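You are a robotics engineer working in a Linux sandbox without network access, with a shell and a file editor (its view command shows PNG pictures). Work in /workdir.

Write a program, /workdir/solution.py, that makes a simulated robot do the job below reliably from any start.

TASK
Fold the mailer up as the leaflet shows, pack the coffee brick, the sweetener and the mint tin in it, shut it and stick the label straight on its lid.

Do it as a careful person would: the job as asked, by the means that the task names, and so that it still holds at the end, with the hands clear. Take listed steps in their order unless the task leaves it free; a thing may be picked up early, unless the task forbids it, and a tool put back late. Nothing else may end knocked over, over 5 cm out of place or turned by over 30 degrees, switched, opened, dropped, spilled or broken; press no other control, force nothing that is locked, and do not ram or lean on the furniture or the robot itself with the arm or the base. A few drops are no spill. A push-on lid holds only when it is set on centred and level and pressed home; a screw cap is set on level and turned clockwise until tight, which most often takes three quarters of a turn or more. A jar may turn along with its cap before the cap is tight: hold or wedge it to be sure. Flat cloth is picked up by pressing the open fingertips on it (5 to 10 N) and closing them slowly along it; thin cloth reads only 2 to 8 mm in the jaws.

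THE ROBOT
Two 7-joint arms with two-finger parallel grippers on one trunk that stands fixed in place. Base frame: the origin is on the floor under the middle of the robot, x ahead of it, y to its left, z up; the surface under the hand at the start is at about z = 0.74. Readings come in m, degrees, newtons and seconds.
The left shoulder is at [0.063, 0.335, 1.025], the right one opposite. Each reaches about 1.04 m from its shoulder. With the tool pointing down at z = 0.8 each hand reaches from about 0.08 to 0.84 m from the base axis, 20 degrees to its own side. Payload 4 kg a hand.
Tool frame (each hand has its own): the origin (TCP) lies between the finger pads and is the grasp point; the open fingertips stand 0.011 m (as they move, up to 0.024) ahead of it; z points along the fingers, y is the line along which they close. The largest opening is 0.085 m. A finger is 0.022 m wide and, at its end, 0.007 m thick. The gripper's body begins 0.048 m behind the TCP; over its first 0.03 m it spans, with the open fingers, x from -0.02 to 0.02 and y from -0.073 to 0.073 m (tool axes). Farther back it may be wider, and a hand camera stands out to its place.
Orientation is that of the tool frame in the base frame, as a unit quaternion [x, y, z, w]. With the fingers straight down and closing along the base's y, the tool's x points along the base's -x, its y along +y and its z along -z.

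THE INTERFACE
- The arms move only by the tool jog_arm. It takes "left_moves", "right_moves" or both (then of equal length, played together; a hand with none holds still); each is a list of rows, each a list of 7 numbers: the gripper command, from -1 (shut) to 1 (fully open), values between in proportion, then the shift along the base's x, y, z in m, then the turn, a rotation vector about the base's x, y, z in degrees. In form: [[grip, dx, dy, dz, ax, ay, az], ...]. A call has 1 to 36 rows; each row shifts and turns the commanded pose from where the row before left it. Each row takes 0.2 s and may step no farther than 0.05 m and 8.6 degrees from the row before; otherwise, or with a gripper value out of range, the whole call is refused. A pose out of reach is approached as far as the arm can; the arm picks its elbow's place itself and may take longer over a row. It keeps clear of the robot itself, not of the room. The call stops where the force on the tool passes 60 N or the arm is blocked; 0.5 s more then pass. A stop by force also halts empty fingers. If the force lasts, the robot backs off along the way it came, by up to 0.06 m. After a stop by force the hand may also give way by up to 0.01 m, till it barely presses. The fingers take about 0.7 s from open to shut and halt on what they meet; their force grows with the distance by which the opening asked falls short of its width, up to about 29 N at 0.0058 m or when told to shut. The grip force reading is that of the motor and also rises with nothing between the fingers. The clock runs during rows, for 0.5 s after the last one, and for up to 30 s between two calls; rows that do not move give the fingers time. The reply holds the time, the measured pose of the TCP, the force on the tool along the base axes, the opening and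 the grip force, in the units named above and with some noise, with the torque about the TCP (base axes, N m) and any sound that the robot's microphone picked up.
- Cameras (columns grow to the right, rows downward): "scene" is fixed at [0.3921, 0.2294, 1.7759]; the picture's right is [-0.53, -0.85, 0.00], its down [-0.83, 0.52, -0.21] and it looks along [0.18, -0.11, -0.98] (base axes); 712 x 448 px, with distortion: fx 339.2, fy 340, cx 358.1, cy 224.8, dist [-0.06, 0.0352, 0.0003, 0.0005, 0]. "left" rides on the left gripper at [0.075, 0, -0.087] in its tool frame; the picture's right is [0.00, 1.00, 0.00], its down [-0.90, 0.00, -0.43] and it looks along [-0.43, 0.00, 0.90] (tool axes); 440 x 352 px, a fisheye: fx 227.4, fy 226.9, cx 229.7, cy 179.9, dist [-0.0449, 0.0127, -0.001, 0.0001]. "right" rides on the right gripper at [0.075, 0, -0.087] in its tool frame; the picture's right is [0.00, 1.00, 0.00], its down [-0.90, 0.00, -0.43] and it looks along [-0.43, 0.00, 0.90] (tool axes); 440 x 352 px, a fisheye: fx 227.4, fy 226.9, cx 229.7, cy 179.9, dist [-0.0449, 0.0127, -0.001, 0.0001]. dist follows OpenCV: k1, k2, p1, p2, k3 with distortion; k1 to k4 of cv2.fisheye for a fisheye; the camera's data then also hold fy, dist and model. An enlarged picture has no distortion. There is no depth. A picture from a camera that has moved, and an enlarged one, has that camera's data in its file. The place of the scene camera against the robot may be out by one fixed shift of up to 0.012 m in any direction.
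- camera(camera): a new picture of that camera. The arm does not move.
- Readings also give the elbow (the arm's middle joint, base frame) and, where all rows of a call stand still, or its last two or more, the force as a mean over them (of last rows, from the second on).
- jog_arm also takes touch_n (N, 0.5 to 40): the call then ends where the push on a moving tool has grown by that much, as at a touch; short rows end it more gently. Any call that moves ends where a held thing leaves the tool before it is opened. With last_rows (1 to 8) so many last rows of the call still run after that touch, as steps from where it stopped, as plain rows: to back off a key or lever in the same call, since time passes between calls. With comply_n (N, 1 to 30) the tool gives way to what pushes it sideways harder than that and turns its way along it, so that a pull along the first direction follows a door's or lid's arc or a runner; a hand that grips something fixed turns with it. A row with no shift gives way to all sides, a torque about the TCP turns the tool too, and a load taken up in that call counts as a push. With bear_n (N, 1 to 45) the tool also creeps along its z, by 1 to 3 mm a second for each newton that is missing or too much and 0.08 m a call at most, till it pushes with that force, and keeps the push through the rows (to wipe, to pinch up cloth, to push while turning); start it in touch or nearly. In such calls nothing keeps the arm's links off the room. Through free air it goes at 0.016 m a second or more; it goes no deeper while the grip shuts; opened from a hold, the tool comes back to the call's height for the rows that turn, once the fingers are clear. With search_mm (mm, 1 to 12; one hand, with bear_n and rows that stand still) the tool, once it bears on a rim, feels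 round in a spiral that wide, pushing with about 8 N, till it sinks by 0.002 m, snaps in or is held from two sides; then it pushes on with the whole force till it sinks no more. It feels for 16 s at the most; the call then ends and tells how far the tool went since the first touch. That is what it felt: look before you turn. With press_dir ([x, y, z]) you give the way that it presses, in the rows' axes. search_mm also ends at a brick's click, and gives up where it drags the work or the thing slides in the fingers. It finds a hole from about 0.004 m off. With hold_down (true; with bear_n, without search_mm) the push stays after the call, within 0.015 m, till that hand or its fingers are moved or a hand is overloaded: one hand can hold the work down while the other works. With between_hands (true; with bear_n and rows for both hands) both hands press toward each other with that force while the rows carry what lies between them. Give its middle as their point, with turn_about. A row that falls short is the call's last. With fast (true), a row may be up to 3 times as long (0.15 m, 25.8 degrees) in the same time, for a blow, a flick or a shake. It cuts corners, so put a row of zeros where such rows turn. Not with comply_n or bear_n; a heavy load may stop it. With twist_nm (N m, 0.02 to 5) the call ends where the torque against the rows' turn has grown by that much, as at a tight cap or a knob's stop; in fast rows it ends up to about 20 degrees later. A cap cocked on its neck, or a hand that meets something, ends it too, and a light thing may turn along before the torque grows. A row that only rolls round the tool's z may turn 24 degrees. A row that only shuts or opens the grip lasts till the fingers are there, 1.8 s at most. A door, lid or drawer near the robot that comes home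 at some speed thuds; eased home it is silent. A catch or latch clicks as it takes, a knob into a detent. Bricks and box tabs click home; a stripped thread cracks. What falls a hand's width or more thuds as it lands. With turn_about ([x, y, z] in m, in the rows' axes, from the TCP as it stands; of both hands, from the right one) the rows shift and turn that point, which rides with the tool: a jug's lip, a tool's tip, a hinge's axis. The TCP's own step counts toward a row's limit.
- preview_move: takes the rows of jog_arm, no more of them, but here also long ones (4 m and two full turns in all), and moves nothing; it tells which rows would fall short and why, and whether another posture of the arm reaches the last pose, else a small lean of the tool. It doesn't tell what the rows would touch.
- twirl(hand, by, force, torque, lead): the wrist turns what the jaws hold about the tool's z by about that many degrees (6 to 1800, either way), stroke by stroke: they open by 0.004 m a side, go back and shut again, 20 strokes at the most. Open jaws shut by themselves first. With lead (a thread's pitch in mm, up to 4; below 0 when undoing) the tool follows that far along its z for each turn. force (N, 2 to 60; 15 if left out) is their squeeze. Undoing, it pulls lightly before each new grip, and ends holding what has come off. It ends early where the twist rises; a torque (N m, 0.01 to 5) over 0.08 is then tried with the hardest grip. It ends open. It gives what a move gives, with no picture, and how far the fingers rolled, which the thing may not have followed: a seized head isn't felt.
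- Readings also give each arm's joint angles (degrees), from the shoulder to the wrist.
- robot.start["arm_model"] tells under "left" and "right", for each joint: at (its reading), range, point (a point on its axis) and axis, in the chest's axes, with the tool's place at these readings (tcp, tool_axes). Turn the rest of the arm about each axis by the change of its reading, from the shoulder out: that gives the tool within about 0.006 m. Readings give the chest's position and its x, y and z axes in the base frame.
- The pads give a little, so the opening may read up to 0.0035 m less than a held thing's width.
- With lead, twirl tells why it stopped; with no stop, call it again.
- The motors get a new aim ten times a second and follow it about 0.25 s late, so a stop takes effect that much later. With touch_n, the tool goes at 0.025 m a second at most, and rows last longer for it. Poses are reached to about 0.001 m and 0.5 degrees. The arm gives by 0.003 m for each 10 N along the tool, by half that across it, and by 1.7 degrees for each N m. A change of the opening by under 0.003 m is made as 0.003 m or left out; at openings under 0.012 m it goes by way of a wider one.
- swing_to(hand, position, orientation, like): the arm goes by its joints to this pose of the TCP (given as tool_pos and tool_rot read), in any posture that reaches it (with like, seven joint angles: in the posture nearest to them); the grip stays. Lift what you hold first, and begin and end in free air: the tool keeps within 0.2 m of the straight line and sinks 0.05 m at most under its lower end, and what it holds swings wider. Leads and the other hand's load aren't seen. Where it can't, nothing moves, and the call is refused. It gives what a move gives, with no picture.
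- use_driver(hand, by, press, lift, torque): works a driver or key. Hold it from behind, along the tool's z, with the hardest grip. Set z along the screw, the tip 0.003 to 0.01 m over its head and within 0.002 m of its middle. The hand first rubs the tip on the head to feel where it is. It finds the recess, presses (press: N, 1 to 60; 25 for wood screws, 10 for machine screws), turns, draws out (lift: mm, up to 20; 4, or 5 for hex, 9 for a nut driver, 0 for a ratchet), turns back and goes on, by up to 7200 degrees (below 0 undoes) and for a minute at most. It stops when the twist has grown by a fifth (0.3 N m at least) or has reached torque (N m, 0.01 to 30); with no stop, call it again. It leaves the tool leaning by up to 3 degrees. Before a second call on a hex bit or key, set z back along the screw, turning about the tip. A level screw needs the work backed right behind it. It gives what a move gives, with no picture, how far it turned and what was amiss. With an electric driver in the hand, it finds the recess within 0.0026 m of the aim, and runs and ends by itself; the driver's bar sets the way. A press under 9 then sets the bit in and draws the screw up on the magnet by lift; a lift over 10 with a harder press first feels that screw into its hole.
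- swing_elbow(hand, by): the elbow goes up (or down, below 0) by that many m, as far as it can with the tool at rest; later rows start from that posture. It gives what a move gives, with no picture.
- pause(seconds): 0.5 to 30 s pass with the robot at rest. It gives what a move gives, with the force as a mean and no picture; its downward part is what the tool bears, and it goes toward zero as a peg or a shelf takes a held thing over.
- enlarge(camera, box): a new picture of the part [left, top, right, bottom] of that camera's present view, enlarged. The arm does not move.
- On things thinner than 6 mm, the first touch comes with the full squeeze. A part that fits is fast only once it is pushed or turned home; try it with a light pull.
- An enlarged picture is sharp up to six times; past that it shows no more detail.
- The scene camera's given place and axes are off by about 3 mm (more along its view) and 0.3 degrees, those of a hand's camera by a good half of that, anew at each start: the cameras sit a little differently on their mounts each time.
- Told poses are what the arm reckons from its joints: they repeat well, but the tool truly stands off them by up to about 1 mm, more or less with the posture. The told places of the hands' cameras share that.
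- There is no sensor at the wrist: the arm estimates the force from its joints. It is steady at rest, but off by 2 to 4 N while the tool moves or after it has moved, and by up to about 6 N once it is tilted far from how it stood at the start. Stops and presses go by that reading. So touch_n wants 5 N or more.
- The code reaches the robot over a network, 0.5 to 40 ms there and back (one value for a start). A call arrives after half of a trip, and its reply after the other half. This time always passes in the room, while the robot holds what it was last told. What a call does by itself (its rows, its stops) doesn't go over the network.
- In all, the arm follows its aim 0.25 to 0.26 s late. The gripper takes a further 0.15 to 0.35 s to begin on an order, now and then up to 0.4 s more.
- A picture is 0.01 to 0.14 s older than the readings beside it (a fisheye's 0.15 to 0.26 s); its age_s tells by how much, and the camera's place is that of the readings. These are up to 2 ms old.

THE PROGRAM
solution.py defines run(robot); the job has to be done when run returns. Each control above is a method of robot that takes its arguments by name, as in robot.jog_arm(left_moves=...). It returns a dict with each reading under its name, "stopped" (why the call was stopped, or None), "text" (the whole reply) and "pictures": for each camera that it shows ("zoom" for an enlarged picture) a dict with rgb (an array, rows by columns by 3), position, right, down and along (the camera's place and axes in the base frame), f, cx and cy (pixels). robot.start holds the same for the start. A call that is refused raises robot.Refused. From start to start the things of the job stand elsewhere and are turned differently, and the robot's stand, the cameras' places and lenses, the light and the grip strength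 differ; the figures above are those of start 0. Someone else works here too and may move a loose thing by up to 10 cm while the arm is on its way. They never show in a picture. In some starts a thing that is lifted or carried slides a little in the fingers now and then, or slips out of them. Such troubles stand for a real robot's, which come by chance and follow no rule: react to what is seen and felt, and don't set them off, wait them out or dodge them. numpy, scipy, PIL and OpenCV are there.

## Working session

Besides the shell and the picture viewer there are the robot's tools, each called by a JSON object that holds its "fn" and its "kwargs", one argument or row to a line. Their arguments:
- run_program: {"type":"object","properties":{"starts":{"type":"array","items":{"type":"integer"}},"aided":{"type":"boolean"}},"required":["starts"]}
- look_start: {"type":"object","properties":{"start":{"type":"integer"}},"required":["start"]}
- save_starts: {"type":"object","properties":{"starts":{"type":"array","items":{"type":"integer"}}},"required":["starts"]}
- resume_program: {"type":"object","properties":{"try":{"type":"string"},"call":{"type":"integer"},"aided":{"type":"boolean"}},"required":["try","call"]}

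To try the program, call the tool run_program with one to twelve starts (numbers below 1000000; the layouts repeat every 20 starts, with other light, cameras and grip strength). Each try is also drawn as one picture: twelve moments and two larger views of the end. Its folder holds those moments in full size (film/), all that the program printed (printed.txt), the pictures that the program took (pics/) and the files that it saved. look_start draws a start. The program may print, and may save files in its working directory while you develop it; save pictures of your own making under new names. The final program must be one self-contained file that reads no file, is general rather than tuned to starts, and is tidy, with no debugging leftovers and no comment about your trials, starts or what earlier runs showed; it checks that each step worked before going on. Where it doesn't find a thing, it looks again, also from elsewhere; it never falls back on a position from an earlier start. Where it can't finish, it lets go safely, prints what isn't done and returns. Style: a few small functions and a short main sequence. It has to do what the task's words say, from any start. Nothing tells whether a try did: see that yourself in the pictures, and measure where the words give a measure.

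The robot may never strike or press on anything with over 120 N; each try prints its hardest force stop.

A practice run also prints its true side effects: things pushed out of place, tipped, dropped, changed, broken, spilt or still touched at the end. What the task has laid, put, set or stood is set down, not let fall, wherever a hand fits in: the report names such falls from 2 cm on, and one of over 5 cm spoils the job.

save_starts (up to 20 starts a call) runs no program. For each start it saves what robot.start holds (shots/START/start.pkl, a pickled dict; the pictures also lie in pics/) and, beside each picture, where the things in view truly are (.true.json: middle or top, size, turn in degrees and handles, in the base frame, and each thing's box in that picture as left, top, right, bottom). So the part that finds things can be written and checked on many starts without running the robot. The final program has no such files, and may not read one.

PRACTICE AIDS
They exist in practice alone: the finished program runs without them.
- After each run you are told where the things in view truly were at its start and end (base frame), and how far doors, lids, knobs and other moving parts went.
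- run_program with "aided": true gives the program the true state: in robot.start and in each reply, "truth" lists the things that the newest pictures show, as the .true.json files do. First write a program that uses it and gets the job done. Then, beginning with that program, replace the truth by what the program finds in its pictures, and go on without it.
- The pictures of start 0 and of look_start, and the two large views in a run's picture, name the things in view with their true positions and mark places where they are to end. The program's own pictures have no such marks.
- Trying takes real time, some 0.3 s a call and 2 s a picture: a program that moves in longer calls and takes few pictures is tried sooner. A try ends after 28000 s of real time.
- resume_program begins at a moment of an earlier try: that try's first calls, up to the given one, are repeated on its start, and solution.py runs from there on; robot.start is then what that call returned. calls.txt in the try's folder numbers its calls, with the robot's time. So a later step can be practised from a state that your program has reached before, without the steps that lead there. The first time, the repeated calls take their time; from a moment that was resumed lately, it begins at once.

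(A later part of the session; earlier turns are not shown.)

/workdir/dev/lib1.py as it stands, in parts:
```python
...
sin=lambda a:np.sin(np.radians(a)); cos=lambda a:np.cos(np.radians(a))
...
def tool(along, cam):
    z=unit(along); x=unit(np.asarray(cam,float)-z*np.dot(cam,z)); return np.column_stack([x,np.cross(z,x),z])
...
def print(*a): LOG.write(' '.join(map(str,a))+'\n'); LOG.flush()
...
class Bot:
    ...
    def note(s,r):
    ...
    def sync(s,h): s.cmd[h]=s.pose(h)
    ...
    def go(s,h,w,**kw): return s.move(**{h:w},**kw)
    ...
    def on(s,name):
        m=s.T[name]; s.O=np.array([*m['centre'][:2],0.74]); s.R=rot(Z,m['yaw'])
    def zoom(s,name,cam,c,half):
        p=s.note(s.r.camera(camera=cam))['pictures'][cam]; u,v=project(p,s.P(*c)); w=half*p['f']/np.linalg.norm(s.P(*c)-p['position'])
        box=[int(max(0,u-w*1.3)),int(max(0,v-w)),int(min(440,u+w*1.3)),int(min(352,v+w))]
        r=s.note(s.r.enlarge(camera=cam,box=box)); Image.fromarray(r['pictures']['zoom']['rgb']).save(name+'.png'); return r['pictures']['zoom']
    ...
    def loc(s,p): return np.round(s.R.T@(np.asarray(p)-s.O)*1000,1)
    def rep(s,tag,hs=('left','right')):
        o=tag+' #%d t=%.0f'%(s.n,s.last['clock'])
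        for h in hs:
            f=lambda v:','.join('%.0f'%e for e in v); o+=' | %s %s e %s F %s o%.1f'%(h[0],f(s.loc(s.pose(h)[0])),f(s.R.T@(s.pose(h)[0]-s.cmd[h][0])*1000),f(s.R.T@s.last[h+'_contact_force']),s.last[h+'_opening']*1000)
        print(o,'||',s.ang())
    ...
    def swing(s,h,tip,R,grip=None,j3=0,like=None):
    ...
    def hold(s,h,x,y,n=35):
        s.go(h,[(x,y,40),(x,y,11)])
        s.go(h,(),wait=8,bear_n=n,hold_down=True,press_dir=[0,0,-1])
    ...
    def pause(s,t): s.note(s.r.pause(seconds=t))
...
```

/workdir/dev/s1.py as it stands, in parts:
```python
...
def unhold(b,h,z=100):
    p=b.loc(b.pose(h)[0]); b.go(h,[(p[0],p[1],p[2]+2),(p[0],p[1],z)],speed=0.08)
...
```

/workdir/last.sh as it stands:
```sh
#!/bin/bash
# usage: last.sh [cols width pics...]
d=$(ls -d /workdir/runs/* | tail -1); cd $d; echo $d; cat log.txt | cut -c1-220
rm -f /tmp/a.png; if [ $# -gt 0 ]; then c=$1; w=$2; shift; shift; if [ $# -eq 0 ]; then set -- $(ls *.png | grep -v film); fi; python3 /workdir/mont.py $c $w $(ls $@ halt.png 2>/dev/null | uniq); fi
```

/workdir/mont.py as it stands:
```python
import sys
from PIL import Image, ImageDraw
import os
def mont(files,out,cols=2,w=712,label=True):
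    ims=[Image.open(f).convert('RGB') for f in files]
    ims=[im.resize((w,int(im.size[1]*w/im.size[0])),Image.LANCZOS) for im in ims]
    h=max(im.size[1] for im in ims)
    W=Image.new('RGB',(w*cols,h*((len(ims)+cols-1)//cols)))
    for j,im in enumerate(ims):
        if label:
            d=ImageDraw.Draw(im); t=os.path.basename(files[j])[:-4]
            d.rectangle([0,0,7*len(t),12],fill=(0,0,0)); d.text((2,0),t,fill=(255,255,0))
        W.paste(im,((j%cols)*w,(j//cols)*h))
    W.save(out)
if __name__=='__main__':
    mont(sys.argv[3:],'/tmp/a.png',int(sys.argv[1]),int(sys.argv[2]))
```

{"fn": "run_program", "kwargs": {
  "starts": [0],
  "aided": true
}}

```text
start 0: the program ran to its end; ended at 22 s after 14 calls; force stops 0; side effects: parcel label is still touched; picture: runs/063_start0/film.png
truly, at the start (base frame, m): mailer middle [0.476, 0.004, 0.741], turned -96.0 degrees; coffee brick middle [0.489, 0.33, 0.751], turned -136.0 degrees; mailer inside top [0.48, 0.003, 0.743], turned -96.0 degrees; sweetener middle [0.625, 0.252, 0.75], turned -131.0 degrees; mint tin middle [0.842, 0.275, 0.75], turned -68.0 degrees; label middle [0.725, -0.242, 0.815], turned -113.0 degrees; mailer right wall top middle [0.458, -0.171, 0.741], turned to 0.0 degrees (shut 90.0, open 0.0); mailer right back ear middle [0.562, -0.136, 0.741], turned to 0.0 degrees (shut 90.0, open 0.0); mailer right outer wall middle [0.462, -0.134, 0.741], turned to 0.0 degrees (shut 90.0, open 0.0); mailer right inner wall middle [0.454, -0.208, 0.741], turned to 0.0 degrees (shut 90.0, open 0.0); mailer left inner wall middle [0.499, 0.216, 0.741], turned to 0.0 degrees (shut 90.0, open 0.0); mailer right lid wing middle [0.664, -0.135, 0.741], turned to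 0.0 degrees (shut 90.0, open 0.0); mailer left wall top middle [0.495, 0.178, 0.741], turned to 0.0 degrees (shut 90.0, open 0.0); mailer right front ear middle [0.363, -0.115, 0.741], turned to -0.0 degrees (shut 90.0, open 0.0); mailer back wall middle [0.577, -0.007, 0.741], turned to -0.0 degrees (shut 90.0, open 0.0); mailer left outer wall middle [0.491, 0.141, 0.741], turned to 0.0 degrees (shut 90.0, open 0.0)
truly, at the end (base frame, m): mailer middle [0.482, 0.004, 0.742], turned -96.0 degrees; coffee brick middle [0.489, 0.33, 0.751], turned -136.0 degrees; mailer inside top [0.486, 0.003, 0.744], turned -96.0 degrees; sweetener middle [0.625, 0.252, 0.75], turned -131.0 degrees; mint tin middle [0.842, 0.275, 0.75], turned -68.0 degrees; label middle [0.692, -0.226, 0.817], turned -113.0 degrees; label feeder middle [0.724, -0.24, 0.779], turned -113.0 degrees; mailer right lid wing middle [0.67, -0.135, 0.742], turned to -0.3 degrees (shut 90.0, open 0.0); mailer right back ear middle [0.568, -0.136, 0.742], turned to -0.0 degrees (shut 90.0, open 0.0); mailer right wall top middle [0.464, -0.171, 0.742], turned to -0.0 degrees (shut 90.0, open 0.0); mailer right inner wall middle [0.46, -0.208, 0.742], turned to -0.0 degrees (shut 90.0, open 0.0); mailer lid middle [0.681, -0.017, 0.742], turned to -0.2 degrees (shut 90.0, open 0.0); mailer right outer wall middle [0.468, -0.134, 0.742], turned to -0.0 degrees (shut 90.0, open 0.0); mailer back wall middle [0.583, -0.007, 0.742], turned to -0.0 degrees (shut 90.0, open 0.0); mailer tuck flap middle [0.777, -0.027, 0.742], turned to 0.4 degrees (shut 90.0, open 0.0); green coffee capsule middle [0.58, -0.47, 0.762], turned -23.0 degrees
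truly, parts that move: mailer right wall top turns from 90 (shut) to 0 (open) degrees: 0 at the start, 0 to 0 on the way, -0 at the end; mailer right back ear turns from 90 (shut) to 0 (open) degrees: 0 at the start, 0 to 0 on the way, -0 at the end; mailer right outer wall turns from 90 (shut) to 0 (open) degrees: 0 at the start, 0 to 0 on the way, -0 at the end; mailer right inner wall turns from 90 (shut) to 0 (open) degrees: 0 at the start, 0 to 0 on the way, -0 at the end; mailer left inner wall turns from 90 (shut) to 0 (open) degrees: 0 at the start, 0 to 0 on the way, 0 at the end; mailer right lid wing turns from 90 (shut) to 0 (open) degrees: 0 at the start, -0.3 to 0 on the way, -0.3 at the end; mailer left wall top turns from 90 (shut) to 0 (open) degrees: 0 at the start, 0 to 0 on the way, 0 at the end; mailer right front ear turns from 90 (shut) to 0 (open) degrees: -0 at the start, -0 to -0 on the way, -0 at the end
```

```bash
cd /workdir && ./last.sh | sed 's/||.*//'; tail -3 $(ls -d runs/* | tail -1)/printed.txt; cd $(ls -d runs/* | tail -1); python3 /workdir/mont.py 4 350 pics/*[1-9]_right.png pics/*[1-9]0_right.png $(ls z*.png off.png halt.png 2>/dev/null)
```

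```text
/workdir/runs/063_start0
   swing right [27.4, 59.3, -21.9, 119.5, -61.3, -97.1, 101.6]
in #5 t=15 | r 0,-26,76 e 0,0,-0 F 3,-1,-0 o24.5 
shut #6 t=17 | r 0,-26,77 e 0,1,1 F 1,0,3 o0.3 
    label [ 0.  0. 77.] -113.0 0 [0.814, 0.82] feeder [-0.  35.8 37. ]
back #8 t=18 | r 2,-55,77 e 2,5,0 F 3,12,-1 o0.3 
    label [  1.  -27.8  77. ] -111.0 0 [0.814, 0.82] feeder [ 0.   7.6 37. ]
up #10 t=20 | r 2,-61,89 e 2,-1,-11 F 1,6,-13 o0.9 
    label [  1.5 -34.1  86. ] -111.0 6 [0.819, 0.833] feeder [ 0.3 -3.2 43. ]
   STOP stopped in row 4 (right hand): the arm was blocked (hand on something outside); the comman
HALT #13 t=22 | l -482,-446,230 e 0,0,0 F 2,0,1 o85.2 | r -2,-64,78 e 0,0,0 F 3,-4,-2 o1.2 Traceback (most recent call last):
  File "/workdir/mont.py", line 16, in <module>
    mont(sys.argv[3:],'/tmp/a.png',int(sys.argv[1]),int(sys.argv[2]))
    ~~~~^^^^^^^^^^^^^^^^^^^^^^^^^^^^^^^^^^^^^^^^^^^^^^^^^^^^^^^^^^^^^
  File "/workdir/mont.py", line 5, in mont
    ims=[Image.open(f).convert('RGB') for f in files]
         ~~~~~~~~~~^^^
    fp = builtins.open(filename, "rb")
FileNotFoundError: [Errno 2] No such file or directory: 'pics/*[1-9]0_right.png'
```

```bash
cd /workdir && cat > dev/e6.py <<'EOF'
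def LR(beta,a):
    f=np.array([0,cos(beta),-sin(beta)]); return tool(cos(a)*f+sin(a)*X,(cos(a)*X-sin(a)*f)*np.sign(a))
def at(beta,s,yf=-15.8,x=2,n=0,z=75,a=35): return (x,yf-s*cos(beta)+n*sin(beta),z+s*sin(beta)+n*cos(beta),LR(beta,a))
def lab(b,n=None):
    b.note(b.r.camera(camera='left')); t=b.T['label']; f=b.T.get('label feeder'); print('    label',b.loc(t['centre']),t['yaw'],t['tilt'],t['foot_top_z'],'feeder',f and b.loc(f['centre']),f['yaw'])
def grab(b,h):
    b.go(h,(*at(30,60,x=-25),32)); b.go(h,at(30,13),speed=0.04,wait=1)
    b.go(h,(*at(30,15),16),wait=2);  b.go(h,(*at(30,16),0),wait=3); b.rep('shut',[h])
def main(b):
    b.only=('x',); h='left'
    b.on('label')
    unhold(b,'right',130); b.sync('right'); b.go('right',(25,75,130,tool((-0.6,-0.5,-1),(1,0,0)))); hold(b,'right',25,70,z=80,n=38)
    grab(b,h)
    b.go(h,[at(t,16) for t in (50,70,90)],speed=0.03,wait=1)
    for beta in (100,112):
        b.go(h,at(beta,16),speed=0.03,wait=1); b.rep('beta%d'%beta,[h]); lab(b)
        b.go(h,at(beta,21),speed=0.03,wait=3); b.rep('pull',[h]); lab(b)
    b.zoom('z0','left',(0,0,80),0.06)
    b.go(h,at(90,16),speed=0.03); b.go(h,(20,),wait=2); b.go(h,at(70,70)); lab(b)
    R=tool((0.5,0.2,-1),(-1,0,0))
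    b.go(h,(0,-52,100,R,0),wait=2)
    for z in (72,66,58,50):
        b.go(h,(0,-52,z),speed=0.02,wait=3); b.rep('down',[h]); lab(b)
    b.zoom('z1','left',(0,0,80),0.06)
    b.go(h,[(0,-52,100),(-75,-38,100),(-75,-38,68)]); lab(b)
    for x in (-55,-45,-35):
        b.go(h,(x,-38,68),speed=0.02,wait=3); b.rep('side',[h]); lab(b)
    b.zoom('z2','left',(0,0,80),0.06)
EOF
cat dev/lib1.py dev/s1.py dev/e6.py > solution.py
```

```text
(no output)
```

{"fn": "resume_program", "kwargs": {
  "try": "060_start3",
  "call": 9,
  "aided": true
}}

```text
start 3: the program ran to its end; ended at 62 s after 28 calls; force stops 0; side effects: parcel label feed is still touched; picture: runs/064_start3/film.png
truly, at the start (base frame, m): mailer middle [0.381, 0.104, 0.741], turned -130.0 degrees; coffee brick middle [0.311, 0.345, 0.751], turned 108.0 degrees; mailer inside top [0.384, 0.102, 0.743], turned -130.0 degrees; sweetener middle [0.412, 0.373, 0.75], turned -45.0 degrees; mint tin middle [0.686, 0.294, 0.75], turned -86.0 degrees; label middle [0.481, -0.273, 0.815], turned -75.0 degrees; mailer right back ear middle [0.374, -0.059, 0.741], turned to 0.0 degrees (shut 90.0, open 0.0); mailer right outer wall middle [0.292, -0.001, 0.741], turned to 0.0 degrees (shut 90.0, open 0.0); mailer left inner wall middle [0.518, 0.268, 0.741], turned to 0.0 degrees (shut 90.0, open 0.0); mailer right wall top middle [0.268, -0.03, 0.741], turned to 0.0 degrees (shut 90.0, open 0.0); mailer back wall middle [0.458, 0.039, 0.741], turned to -0.0 degrees (shut 90.0, open 0.0); mailer right lid wing middle [0.459, -0.116, 0.741], turned to 0.0 degrees (shut 90.0, open 0.0); mailer left wall top middle [0.494, 0.239, 0.741], turned to 0.0 degrees (shut 90.0, open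 0.0); mailer right inner wall middle [0.244, -0.059, 0.741], turned to 0.0 degrees (shut 90.0, open 0.0); mailer left front ear middle [0.388, 0.268, 0.741], turned to -0.0 degrees (shut 90.0, open 0.0); mailer lid middle [0.534, -0.025, 0.741], turned to -0.0 degrees (shut 90.0, open 0.0)
truly, at the end (base frame, m): mailer middle [0.381, 0.104, 0.741], turned -130.0 degrees; sweetener middle [0.412, 0.373, 0.75], turned -45.0 degrees; mint tin middle [0.686, 0.294, 0.75], turned -86.0 degrees; label middle [0.481, -0.273, 0.815], turned -75.0 degrees; label feeder middle [0.516, -0.264, 0.777], turned -75.0 degrees; pod tier middle [0.56, -0.45, 0.755], turned -90.0 degrees; green coffee capsule middle [0.43, -0.42, 0.762], turned -23.0 degrees; purple coffee capsule middle [0.345, -0.42, 0.762], turned -90.0 degrees; mailer right lid wing middle [0.459, -0.116, 0.741], turned to 0.0 degrees (shut 90.0, open 0.0); mailer tuck flap middle [0.608, -0.086, 0.741], turned to -0.0 degrees (shut 90.0, open 0.0); purple coffee capsule middle [0.43, -0.505, 0.762], turned 4.0 degrees; green coffee capsule middle [0.345, -0.505, 0.762], turned 71.0 degrees; mailer lid middle [0.534, -0.025, 0.741], turned to -0.0 degrees (shut 90.0, open 0.0); mailer right inner wall middle [0.244, -0.059, 0.741], turned to 0.0 degrees (shut 90.0, open 0.0); mailer right wall top middle [0.268, -0.03, 0.741], turned to 0.0 degrees (shut 90.0, open 0.0); mailer right outer wall middle [0.292, -0.001, 0.741], turned to 0.0 degrees (shut 90.0, open 0.0)
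truly, parts that move: mailer right back ear turns from 90 (shut) to 0 (open) degrees: 0 at the start, 0 to 0 on the way, 0 at the end; mailer right outer wall turns from 90 (shut) to 0 (open) degrees: 0 at the start, 0 to 0 on the way, 0 at the end; mailer left inner wall turns from 90 (shut) to 0 (open) degrees: 0 at the start, 0 to 0 on the way, 0 at the end; mailer right wall top turns from 90 (shut) to 0 (open) degrees: 0 at the start, 0 to 0 on the way, 0 at the end; mailer back wall turns from 90 (shut) to 0 (open) degrees: -0 at the start, -0 to -0 on the way, -0 at the end; mailer right lid wing turns from 90 (shut) to 0 (open) degrees: 0 at the start, 0 to 0 on the way, 0 at the end; mailer left wall top turns from 90 (shut) to 0 (open) degrees: 0 at the start, 0 to 0 on the way, 0 at the end; mailer right inner wall turns from 90 (shut) to 0 (open) degrees: 0 at the start, 0 to 0 on the way, 0 at the end
```

```bash
cd /workdir && ./last.sh | sed 's/||.*//'; tail -3 $(ls -d runs/* | tail -1)/printed.txt; cd $(ls -d runs/* | tail -1); python3 /workdir/mont.py 3 450 $(ls z*.png halt.png 2>/dev/null)
```

```text
/workdir/runs/064_start3
shut #10 t=48 | l 2,-30,84 e -0,-0,1 F -4,-2,3 o0.3 
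beta100 #12 t=51 | l 1,-13,91 e -1,-0,1 F 1,1,-1 o0.3 
    label [ 2.3  8.7 91. ] -75.0 0 [0.814, 0.847] feeder [ 0.4 36.1 37. ] -75.0
pull #14 t=53 | l 2,-13,94 e -1,-1,-2 F 2,-0,-7 o0.3 
    label [ 2.3  8.7 91. ] -75.0 0 [0.814, 0.847] feeder [ 0.4 36.1 37. ] -75.0
beta112 #16 t=54 | l 2,-9,94 e 0,1,4 F 0,1,4 o0.3 
    label [ 2.3  8.7 90. ] -75.0 0 [0.814, 0.845] feeder [ 0.4 36.1 37. ] -75.0
pull #18 t=55 | l 2,-8,94 e -0,-1,-1 F 0,-1,0 o0.3 
    label [ 2.3  8.7 90. ] -75.0 0 [0.814, 0.845] feeder [ 0.4 36.1 37. ] -75.0
    label [ 0.  0. 75.] -75.0 0 [0.814, 0.816] feeder [ 0.4 36.1 37. ] -75.0
   TEXT left hand out of reach, approached as far as the arm can: row 6 (row 6: joint 7 at its end (1 is at the shoulder); short by 0.002 m and 8.0 degrees)
   STOP 
HALT #26 t=62 | l 1,-42,133 e 0,0,0 F -1,-1,1 o0.0 | r 25,70,81 e 0,5,22 F 1,0,36 o0.0 
```

View /tmp/a.png

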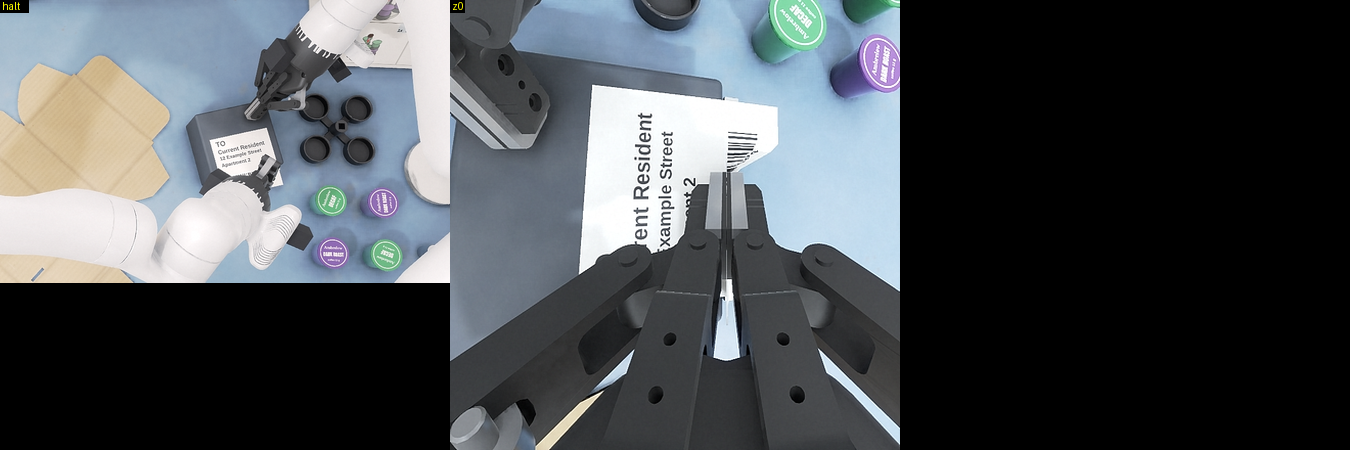

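```bash
cd /workdir && cat > dev/e6.py <<'EOF'
def lab(b,n=None):
    b.note(b.r.camera(camera='right')); t=b.T['label']; f=b.T.get('label feeder'); print('    label',b.loc(t['centre']),t['yaw'],t['tilt'],t['foot_top_z'],'feeder',f and b.loc(f['centre']),f['yaw'])
def main(b):
    b.only=('x',); h='right'
    b.note(b.r.camera(camera='scene')); b.on('label')
    R=tool((-0.3,0.2,-1),(1,0,0))
    b.swing(h,(0,-52,140),R,0)
    b.swing('left',(-25,72,180),tool((0.6,-0.3,-1),(-1,0,0)),0)
    hold(b,'left',-20,72,z=80,n=38)
    b.go(h,(0,-47,90))
    for z in (72,66,58,50):
        b.go(h,(0,-47,z),speed=0.02,wait=3); b.rep('down',[h]); lab(b)
    b.zoom('z1',h,(0,0,80),0.06); b.zoom('y1','left',(0,0,80),0.06)
    b.go(h,[(0,-52,100),(75,-38,100),(75,-38,68)]); lab(b)
    for x in (55,47,40,32):
        b.go(h,(x,-38,68),speed=0.02,wait=3); b.rep('side',[h]); lab(b)
    b.zoom('z2',h,(0,0,80),0.06)
    b.go(h,[(75,-38,68),(75,-38,100),(10,0,100)]); b.go(h,(10,0,70),speed=0.02,wait=3); b.rep('top',[h]); b.go(h,(10,-30,70),speed=0.02,wait=3); b.rep('rub',[h]); lab(b)
    b.go(h,(10,-30,110)); lab(b)
EOF
cat dev/lib1.py dev/s1.py dev/e6.py > solution.py
```

```text
(no output)
```

{"fn": "run_program", "kwargs": {
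  "starts": [3],
  "aided": true
}}

```text
start 3: the program ran to its end; ended at 30 s after 18 calls; force stops 1, the hardest at 64 N; side effects: parcel label feed is still touched; parcel label is still touched; picture: runs/065_start3/film.png
truly, at the start (base frame, m): mailer middle [0.381, 0.104, 0.741], turned -130.0 degrees; coffee brick middle [0.311, 0.345, 0.751], turned 108.0 degrees; mailer inside top [0.384, 0.102, 0.743], turned -130.0 degrees; sweetener middle [0.412, 0.373, 0.75], turned -45.0 degrees; mint tin middle [0.686, 0.294, 0.75], turned -86.0 degrees; label middle [0.481, -0.273, 0.815], turned -75.0 degrees; mailer right back ear middle [0.374, -0.059, 0.741], turned to 0.0 degrees (shut 90.0, open 0.0); mailer right outer wall middle [0.292, -0.001, 0.741], turned to 0.0 degrees (shut 90.0, open 0.0); mailer left inner wall middle [0.518, 0.268, 0.741], turned to 0.0 degrees (shut 90.0, open 0.0); mailer right wall top middle [0.268, -0.03, 0.741], turned to 0.0 degrees (shut 90.0, open 0.0); mailer back wall middle [0.458, 0.039, 0.741], turned to -0.0 degrees (shut 90.0, open 0.0); mailer right lid wing middle [0.459, -0.116, 0.741], turned to 0.0 degrees (shut 90.0, open 0.0); mailer left wall top middle [0.494, 0.239, 0.741], turned to 0.0 degrees (shut 90.0, open 0.0); mailer right inner wall middle [0.244, -0.059, 0.741], turned to 0.0 degrees (shut 90.0, open 0.0); mailer left front ear middle [0.388, 0.268, 0.741], turned to -0.0 degrees (shut 90.0, open 0.0); mailer lid middle [0.534, -0.025, 0.741], turned to -0.0 degrees (shut 90.0, open 0.0)
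truly, at the end (base frame, m): mailer middle [0.381, 0.104, 0.741], turned -130.0 degrees; coffee brick middle [0.311, 0.345, 0.751], turned 108.0 degrees; mailer inside top [0.384, 0.102, 0.743], turned -130.0 degrees; sweetener middle [0.412, 0.373, 0.75], turned -45.0 degrees; mint tin middle [0.686, 0.294, 0.75], turned -86.0 degrees; label middle [0.481, -0.273, 0.815], turned -75.0 degrees; label feeder middle [0.516, -0.264, 0.777], turned -75.0 degrees; green coffee capsule middle [0.43, -0.42, 0.762], turned -23.0 degrees; purple coffee capsule middle [0.345, -0.42, 0.762], turned -90.0 degrees; mailer right lid wing middle [0.459, -0.116, 0.741], turned to 0.0 degrees (shut 90.0, open 0.0); mailer tuck flap middle [0.608, -0.086, 0.741], turned to -0.0 degrees (shut 90.0, open 0.0); mailer lid middle [0.534, -0.025, 0.741], turned to -0.0 degrees (shut 90.0, open 0.0); pod tier middle [0.56, -0.45, 0.755], turned -90.0 degrees; green coffee capsule middle [0.345, -0.505, 0.762], turned 71.0 degrees; mailer right back ear middle [0.374, -0.059, 0.741], turned to 0.0 degrees (shut 90.0, open 0.0); mailer back wall middle [0.458, 0.039, 0.741], turned to -0.0 degrees (shut 90.0, open 0.0)
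truly, parts that move: mailer right back ear turns from 90 (shut) to 0 (open) degrees: 0 at the start, 0 to 0 on the way, 0 at the end; mailer right outer wall turns from 90 (shut) to 0 (open) degrees: 0 at the start, 0 to 0 on the way, 0 at the end; mailer left inner wall turns from 90 (shut) to 0 (open) degrees: 0 at the start, 0 to 0 on the way, 0 at the end; mailer right wall top turns from 90 (shut) to 0 (open) degrees: 0 at the start, 0 to 0 on the way, 0 at the end; mailer back wall turns from 90 (shut) to 0 (open) degrees: -0 at the start, -0 to -0 on the way, -0 at the end; mailer right lid wing turns from 90 (shut) to 0 (open) degrees: 0 at the start, 0 to 0 on the way, 0 at the end; mailer left wall top turns from 90 (shut) to 0 (open) degrees: 0 at the start, 0 to 0 on the way, 0 at the end; mailer right inner wall turns from 90 (shut) to 0 (open) degrees: 0 at the start, 0 to 0 on the way, 0 at the end
```

```bash
cd /workdir && ./last.sh | sed 's/||.*//'; tail -3 $(ls -d runs/* | tail -1)/printed.txt; cd $(ls -d runs/* | tail -1); python3 /workdir/mont.py 3 450 $(ls z*.png y*.png halt.png 2>/dev/null)
```

```text
/workdir/runs/065_start3
   swing right [-32.2, 20.3, -27.1, 119.1, -16.2, 39.7, -53.9]
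   swing left [35.8, 53.9, 0.0, 50.3, -34.2, 64.9, -133.4]
down #11 t=26 | r -0,-48,77 e -0,-1,5 F -0,-2,10 o0.0 
    label [ 0.  0. 75.] -75.0 0 [0.813, 0.816] feeder [ 0.4 36.1 37. ] -75.0
down #13 t=27 | r -0,-48,76 e -0,-1,10 F -2,-5,23 o0.0 
    label [ 0.  0. 74.] -75.0 0 [0.813, 0.816] feeder [ 0.4 36.1 37. ] -75.0
down #15 t=29 | r -0,-48,75 e -0,-1,17 F -2,-8,40 o0.0 
    label [ 0.  0. 74.] -75.0 0 [0.812, 0.816] feeder [ 0.4 36.1 37. ] -75.0
   STOP stopped in row 4 (right hand): the force on the tool passed its limit at 64 N (the reading
HALT #17 t=30 | l -20,73,82 e 9,5,34 F -2,-1,3 o0.0 | r 2,-48,77 e 0,0,0 F 0,-3,8 o0.0 
```

View /tmp/a.png

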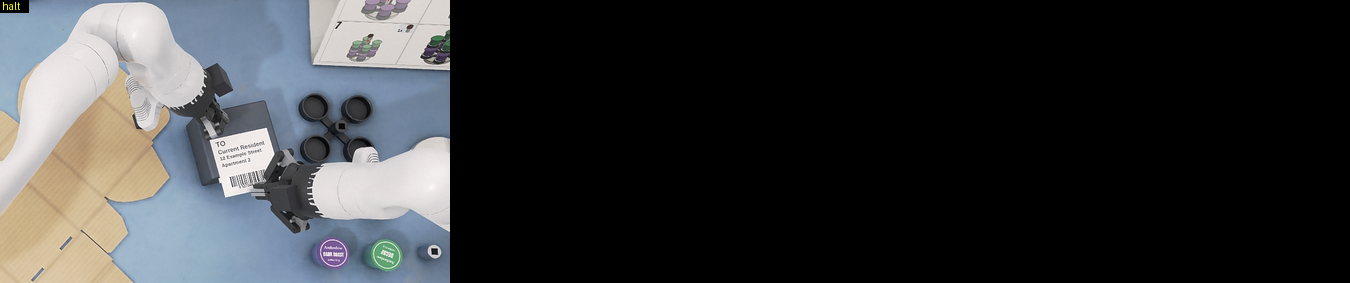

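```bash
cd /workdir && cat > dev/e6.py <<'EOF'
def LR(beta,a):
    f=np.array([0,cos(beta),-sin(beta)]); return tool(cos(a)*f+sin(a)*X,(cos(a)*X-sin(a)*f)*np.sign(a))
def at(beta,s,yf=-15.8,x=0,n=0,z=75,a=35): return (x,yf-s*cos(beta)+n*sin(beta),z+s*sin(beta)+n*cos(beta),LR(beta,a))
def lab(b,n=None):
    b.note(b.r.camera(camera='left')); t=b.T['label']; f=b.T.get('label feeder'); print('    label',b.loc(t['centre']),t['yaw'],t['tilt'],t['foot_top_z'],'feeder',f and b.loc(f['centre']))
def main(b):
    b.only=('x',); h='left'; B=15
    b.go(h,(*at(B,60,x=-25),24)); b.go(h,at(B,15),speed=0.04,wait=1)
    b.go(h,(*at(B,16),0),wait=10); b.rep('shut',[h])
    b.go(h,at(B,16,n=8)[:3]+(16,),wait=3); b.rep('open',[h])
    for d in (2,5): b.go(h,at(B,16+d,n=8),speed=0.02,wait=3); b.rep('openpull',[h])
    b.go(h,at(B,16,n=8),speed=0.02); b.go(h,at(B,16,n=-6),speed=0.02,wait=3); b.rep('opendown',[h]); lab(b); b.zoom('z0',h,(0,-20,75),0.05)
    b.go(h,(*at(B,16),0),wait=5); b.rep('shut',[h])
    for nm,w in (('+x',at(B,16,x=9)),('-x',at(B,16,x=-9)),('tw+',at(B,16,a=45)),('tw-',at(B,16,a=25)),('push',at(B,10)),('pull',at(B,22)),('up',at(B,16,n=7)),('dn',at(B,16,n=-4))):
        b.go(h,w,speed=0.02,wait=10); b.rep(nm,[h]); b.go(h,at(B,16),speed=0.02)
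    b.go(h,at(B,18)); b.pause(30); b.go(h,at(B,22)); b.pause(30); b.rep('long',[h]); lab(b)
EOF
sed -i "s/    b.only=('x',); h='left'; B=15/    b.only=('x',); h='left'; B=15; b.note(b.r.camera(camera=h)); b.on('label')/" dev/e6.py
cat dev/lib1.py dev/s1.py dev/e6.py > solution.py; sed -n 369,382p runs/058_start2/calls.txt
```

```text
369 782.7 s camera
370 782.8 s camera
371 782.8 s camera
372 785.2 s swing_to
373 786.9 s jog_arm
374 788.4 s jog_arm
375 789.9 s jog_arm
376 791.0 s jog_arm
377 792.1 s jog_arm
378 799.7 s swing_to
379 800.9 s jog_arm
380 802.2 s jog_arm
381 805.1 s jog_arm
382 806.2 s jog_arm
```

{"fn": "resume_program", "kwargs": {
  "try": "058_start2",
  "call": 379,
  "aided": true
}}

```text
start 2: the program ran to its end; ended at 910 s after 35 calls; force stops 0; side effects: parcel label feed is still touched; parcel label is still touched; picture: runs/066_start2/film.png
truly, at the start (base frame, m): mailer middle [0.445, -0.063, 0.741], turned -80.0 degrees; coffee brick middle [0.381, 0.233, 0.751], turned -73.0 degrees; mailer inside top [0.449, -0.063, 0.743], turned -80.0 degrees; sweetener middle [0.478, 0.256, 0.75], turned 18.0 degrees; mint tin middle [0.58, 0.189, 0.75], turned -108.0 degrees; label middle [0.611, -0.319, 0.815], turned -100.0 degrees; mailer right outer wall middle [0.469, -0.199, 0.741], turned to 0.0 degrees (shut 90.0, open 0.0); mailer right wall top middle [0.476, -0.236, 0.741], turned to 0.0 degrees (shut 90.0, open 0.0); mailer right back ear middle [0.566, -0.174, 0.741], turned to 0.0 degrees (shut 90.0, open 0.0); mailer right inner wall middle [0.483, -0.273, 0.741], turned to 0.0 degrees (shut 90.0, open 0.0); mailer right front ear middle [0.37, -0.209, 0.741], turned to -0.0 degrees (shut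 90.0, open 0.0); label feeder middle [0.646, -0.325, 0.777], turned -100.0 degrees; mailer left back ear middle [0.52, 0.082, 0.741], turned to 0.0 degrees (shut 90.0, open 0.0); mailer left inner wall middle [0.407, 0.146, 0.741], turned to 0.0 degrees (shut 90.0, open 0.0); mailer back wall middle [0.544, -0.045, 0.741], turned to -0.0 degrees (shut 90.0, open 0.0); mailer left lid wing middle [0.622, 0.089, 0.741], turned to 0.0 degrees (shut 90.0, open 0.0)
truly, at the end (base frame, m): label middle [0.611, -0.312, 0.819], turned -100.0 degrees; label feeder middle [0.646, -0.324, 0.777], turned -100.0 degrees; mailer right wall top middle [0.496, -0.101, 0.811], turned to 90.4 degrees (shut 90.0, open 0.0); mailer right outer wall middle [0.496, -0.105, 0.776], turned to 89.6 degrees (shut 90.0, open 0.0); pod tier middle [0.66, -0.55, 0.755], turned -90.0 degrees; mailer right lid wing middle [0.497, -0.093, 0.782], turned to 89.2 degrees (shut 90.0, open 0.0); green coffee capsule middle [0.53, -0.52, 0.762], turned -23.0 degrees; purple coffee capsule middle [0.445, -0.52, 0.762], turned -90.0 degrees; purple coffee capsule middle [0.53, -0.605, 0.762], turned 4.0 degrees; mailer back wall middle [0.562, -0.001, 0.776], turned to 91.1 degrees (shut 90.0, open 0.0); mailer lid middle [0.497, -0.001, 0.808], turned to 90.9 degrees (shut 90.0, open 0.0); mailer tuck flap middle [0.433, -0.001, 0.775], turned to 88.8 degrees (shut 90.0, open 0.0); mailer front wall middle [0.43, -0.001, 0.776], turned to 89.3 degrees (shut 90.0, open 0.0); green coffee capsule middle [0.445, -0.605, 0.762], turned 71.0 degrees; pod tower base middle [0.595, -0.725, 0.799], turned -90.0 degrees; mailer leaflet middle [0.954, -0.08, 0.873], turned -93.0 degrees
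truly, parts that move: mailer right outer wall turns from 90 (shut) to 0 (open) degrees: 0 at the start, 0 to 89.6 on the way, 89.6 at the end; mailer right wall top turns from 90 (shut) to 0 (open) degrees: 0 at the start, 0 to 90.4 on the way, 90.4 at the end; mailer right back ear turns from 90 (shut) to 0 (open) degrees: 0 at the start, 0 to 0 on the way, 0 at the end; mailer right inner wall turns from 90 (shut) to 0 (open) degrees: 0 at the start, 0 to 89.1 on the way, 89.1 at the end; mailer right front ear turns from 90 (shut) to 0 (open) degrees: -0 at the start, -0 to 89.6 on the way, 89.6 at the end; mailer left back ear turns from 90 (shut) to 0 (open) degrees: 0 at the start, 0 to 0 on the way, 0 at the end; mailer left inner wall turns from 90 (shut) to 0 (open) degrees: 0 at the start, 0 to 93.7 on the way, 93.7 at the end; mailer back wall turns from 90 (shut) to 0 (open) degrees: -0 at the start, -0 to 91.1 on the way, 91.1 at the end
```

```bash
cd /workdir && ./last.sh | sed 's/||.*//'; tail -3 $(ls -d runs/* | tail -1)/printed.txt
```

```text
/workdir/runs/066_start2
shut #5 t=807 | l 0,-31,79 e 0,0,0 F -3,1,4 o0.4 
open #6 t=809 | l -0,-29,87 e -0,-0,0 F -3,1,1 o16.0 
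openpull #7 t=810 | l 0,-31,87 e 0,0,0 F -3,1,1 o16.0 
openpull #8 t=811 | l -0,-34,88 e -0,-0,-0 F -3,1,1 o16.0 
opendown #10 t=814 | l 0,-33,73 e 0,-0,-0 F -3,1,2 o16.0 
    label [ 0.  0. 75.] -100.0 0 [0.814, 0.816] feeder [-0.2 35.5 37. ]
shut #14 t=816 | l 0,-32,80 e 0,-1,0 F -2,-1,3 o0.4 
+x #15 t=819 | l 0,-31,79 e -9,-0,-0 F -15,-8,7 o0.4 
-x #17 t=824 | l 0,-32,80 e 9,-1,0 F 12,9,2 o0.4 
tw+ #19 t=828 | l 1,-32,80 e 1,-1,0 F 0,0,4 o0.4 
tw- #21 t=832 | l 0,-31,79 e 0,0,0 F 1,2,2 o0.4 
push #23 t=835 | l 1,-31,79 e 1,-6,2 F -4,-10,6 o0.4 
pull #25 t=839 | l 0,-32,79 e 0,6,-1 F 7,13,-2 o0.4 
up #27 t=843 | l 1,-32,80 e 1,-2,-6 F 3,2,-3 o0.4 
dn #29 t=847 | l 1,-32,79 e 1,0,4 F -1,-0,6 o0.4 
long #34 t=910 | l -1,-36,80 e -1,1,-1 F -5,4,-1 o0.4 
    label [-6.9 -1.2 79. ] -100.0 0 [0.815, 0.824] feeder [-1.2 35.3 37. ]
```

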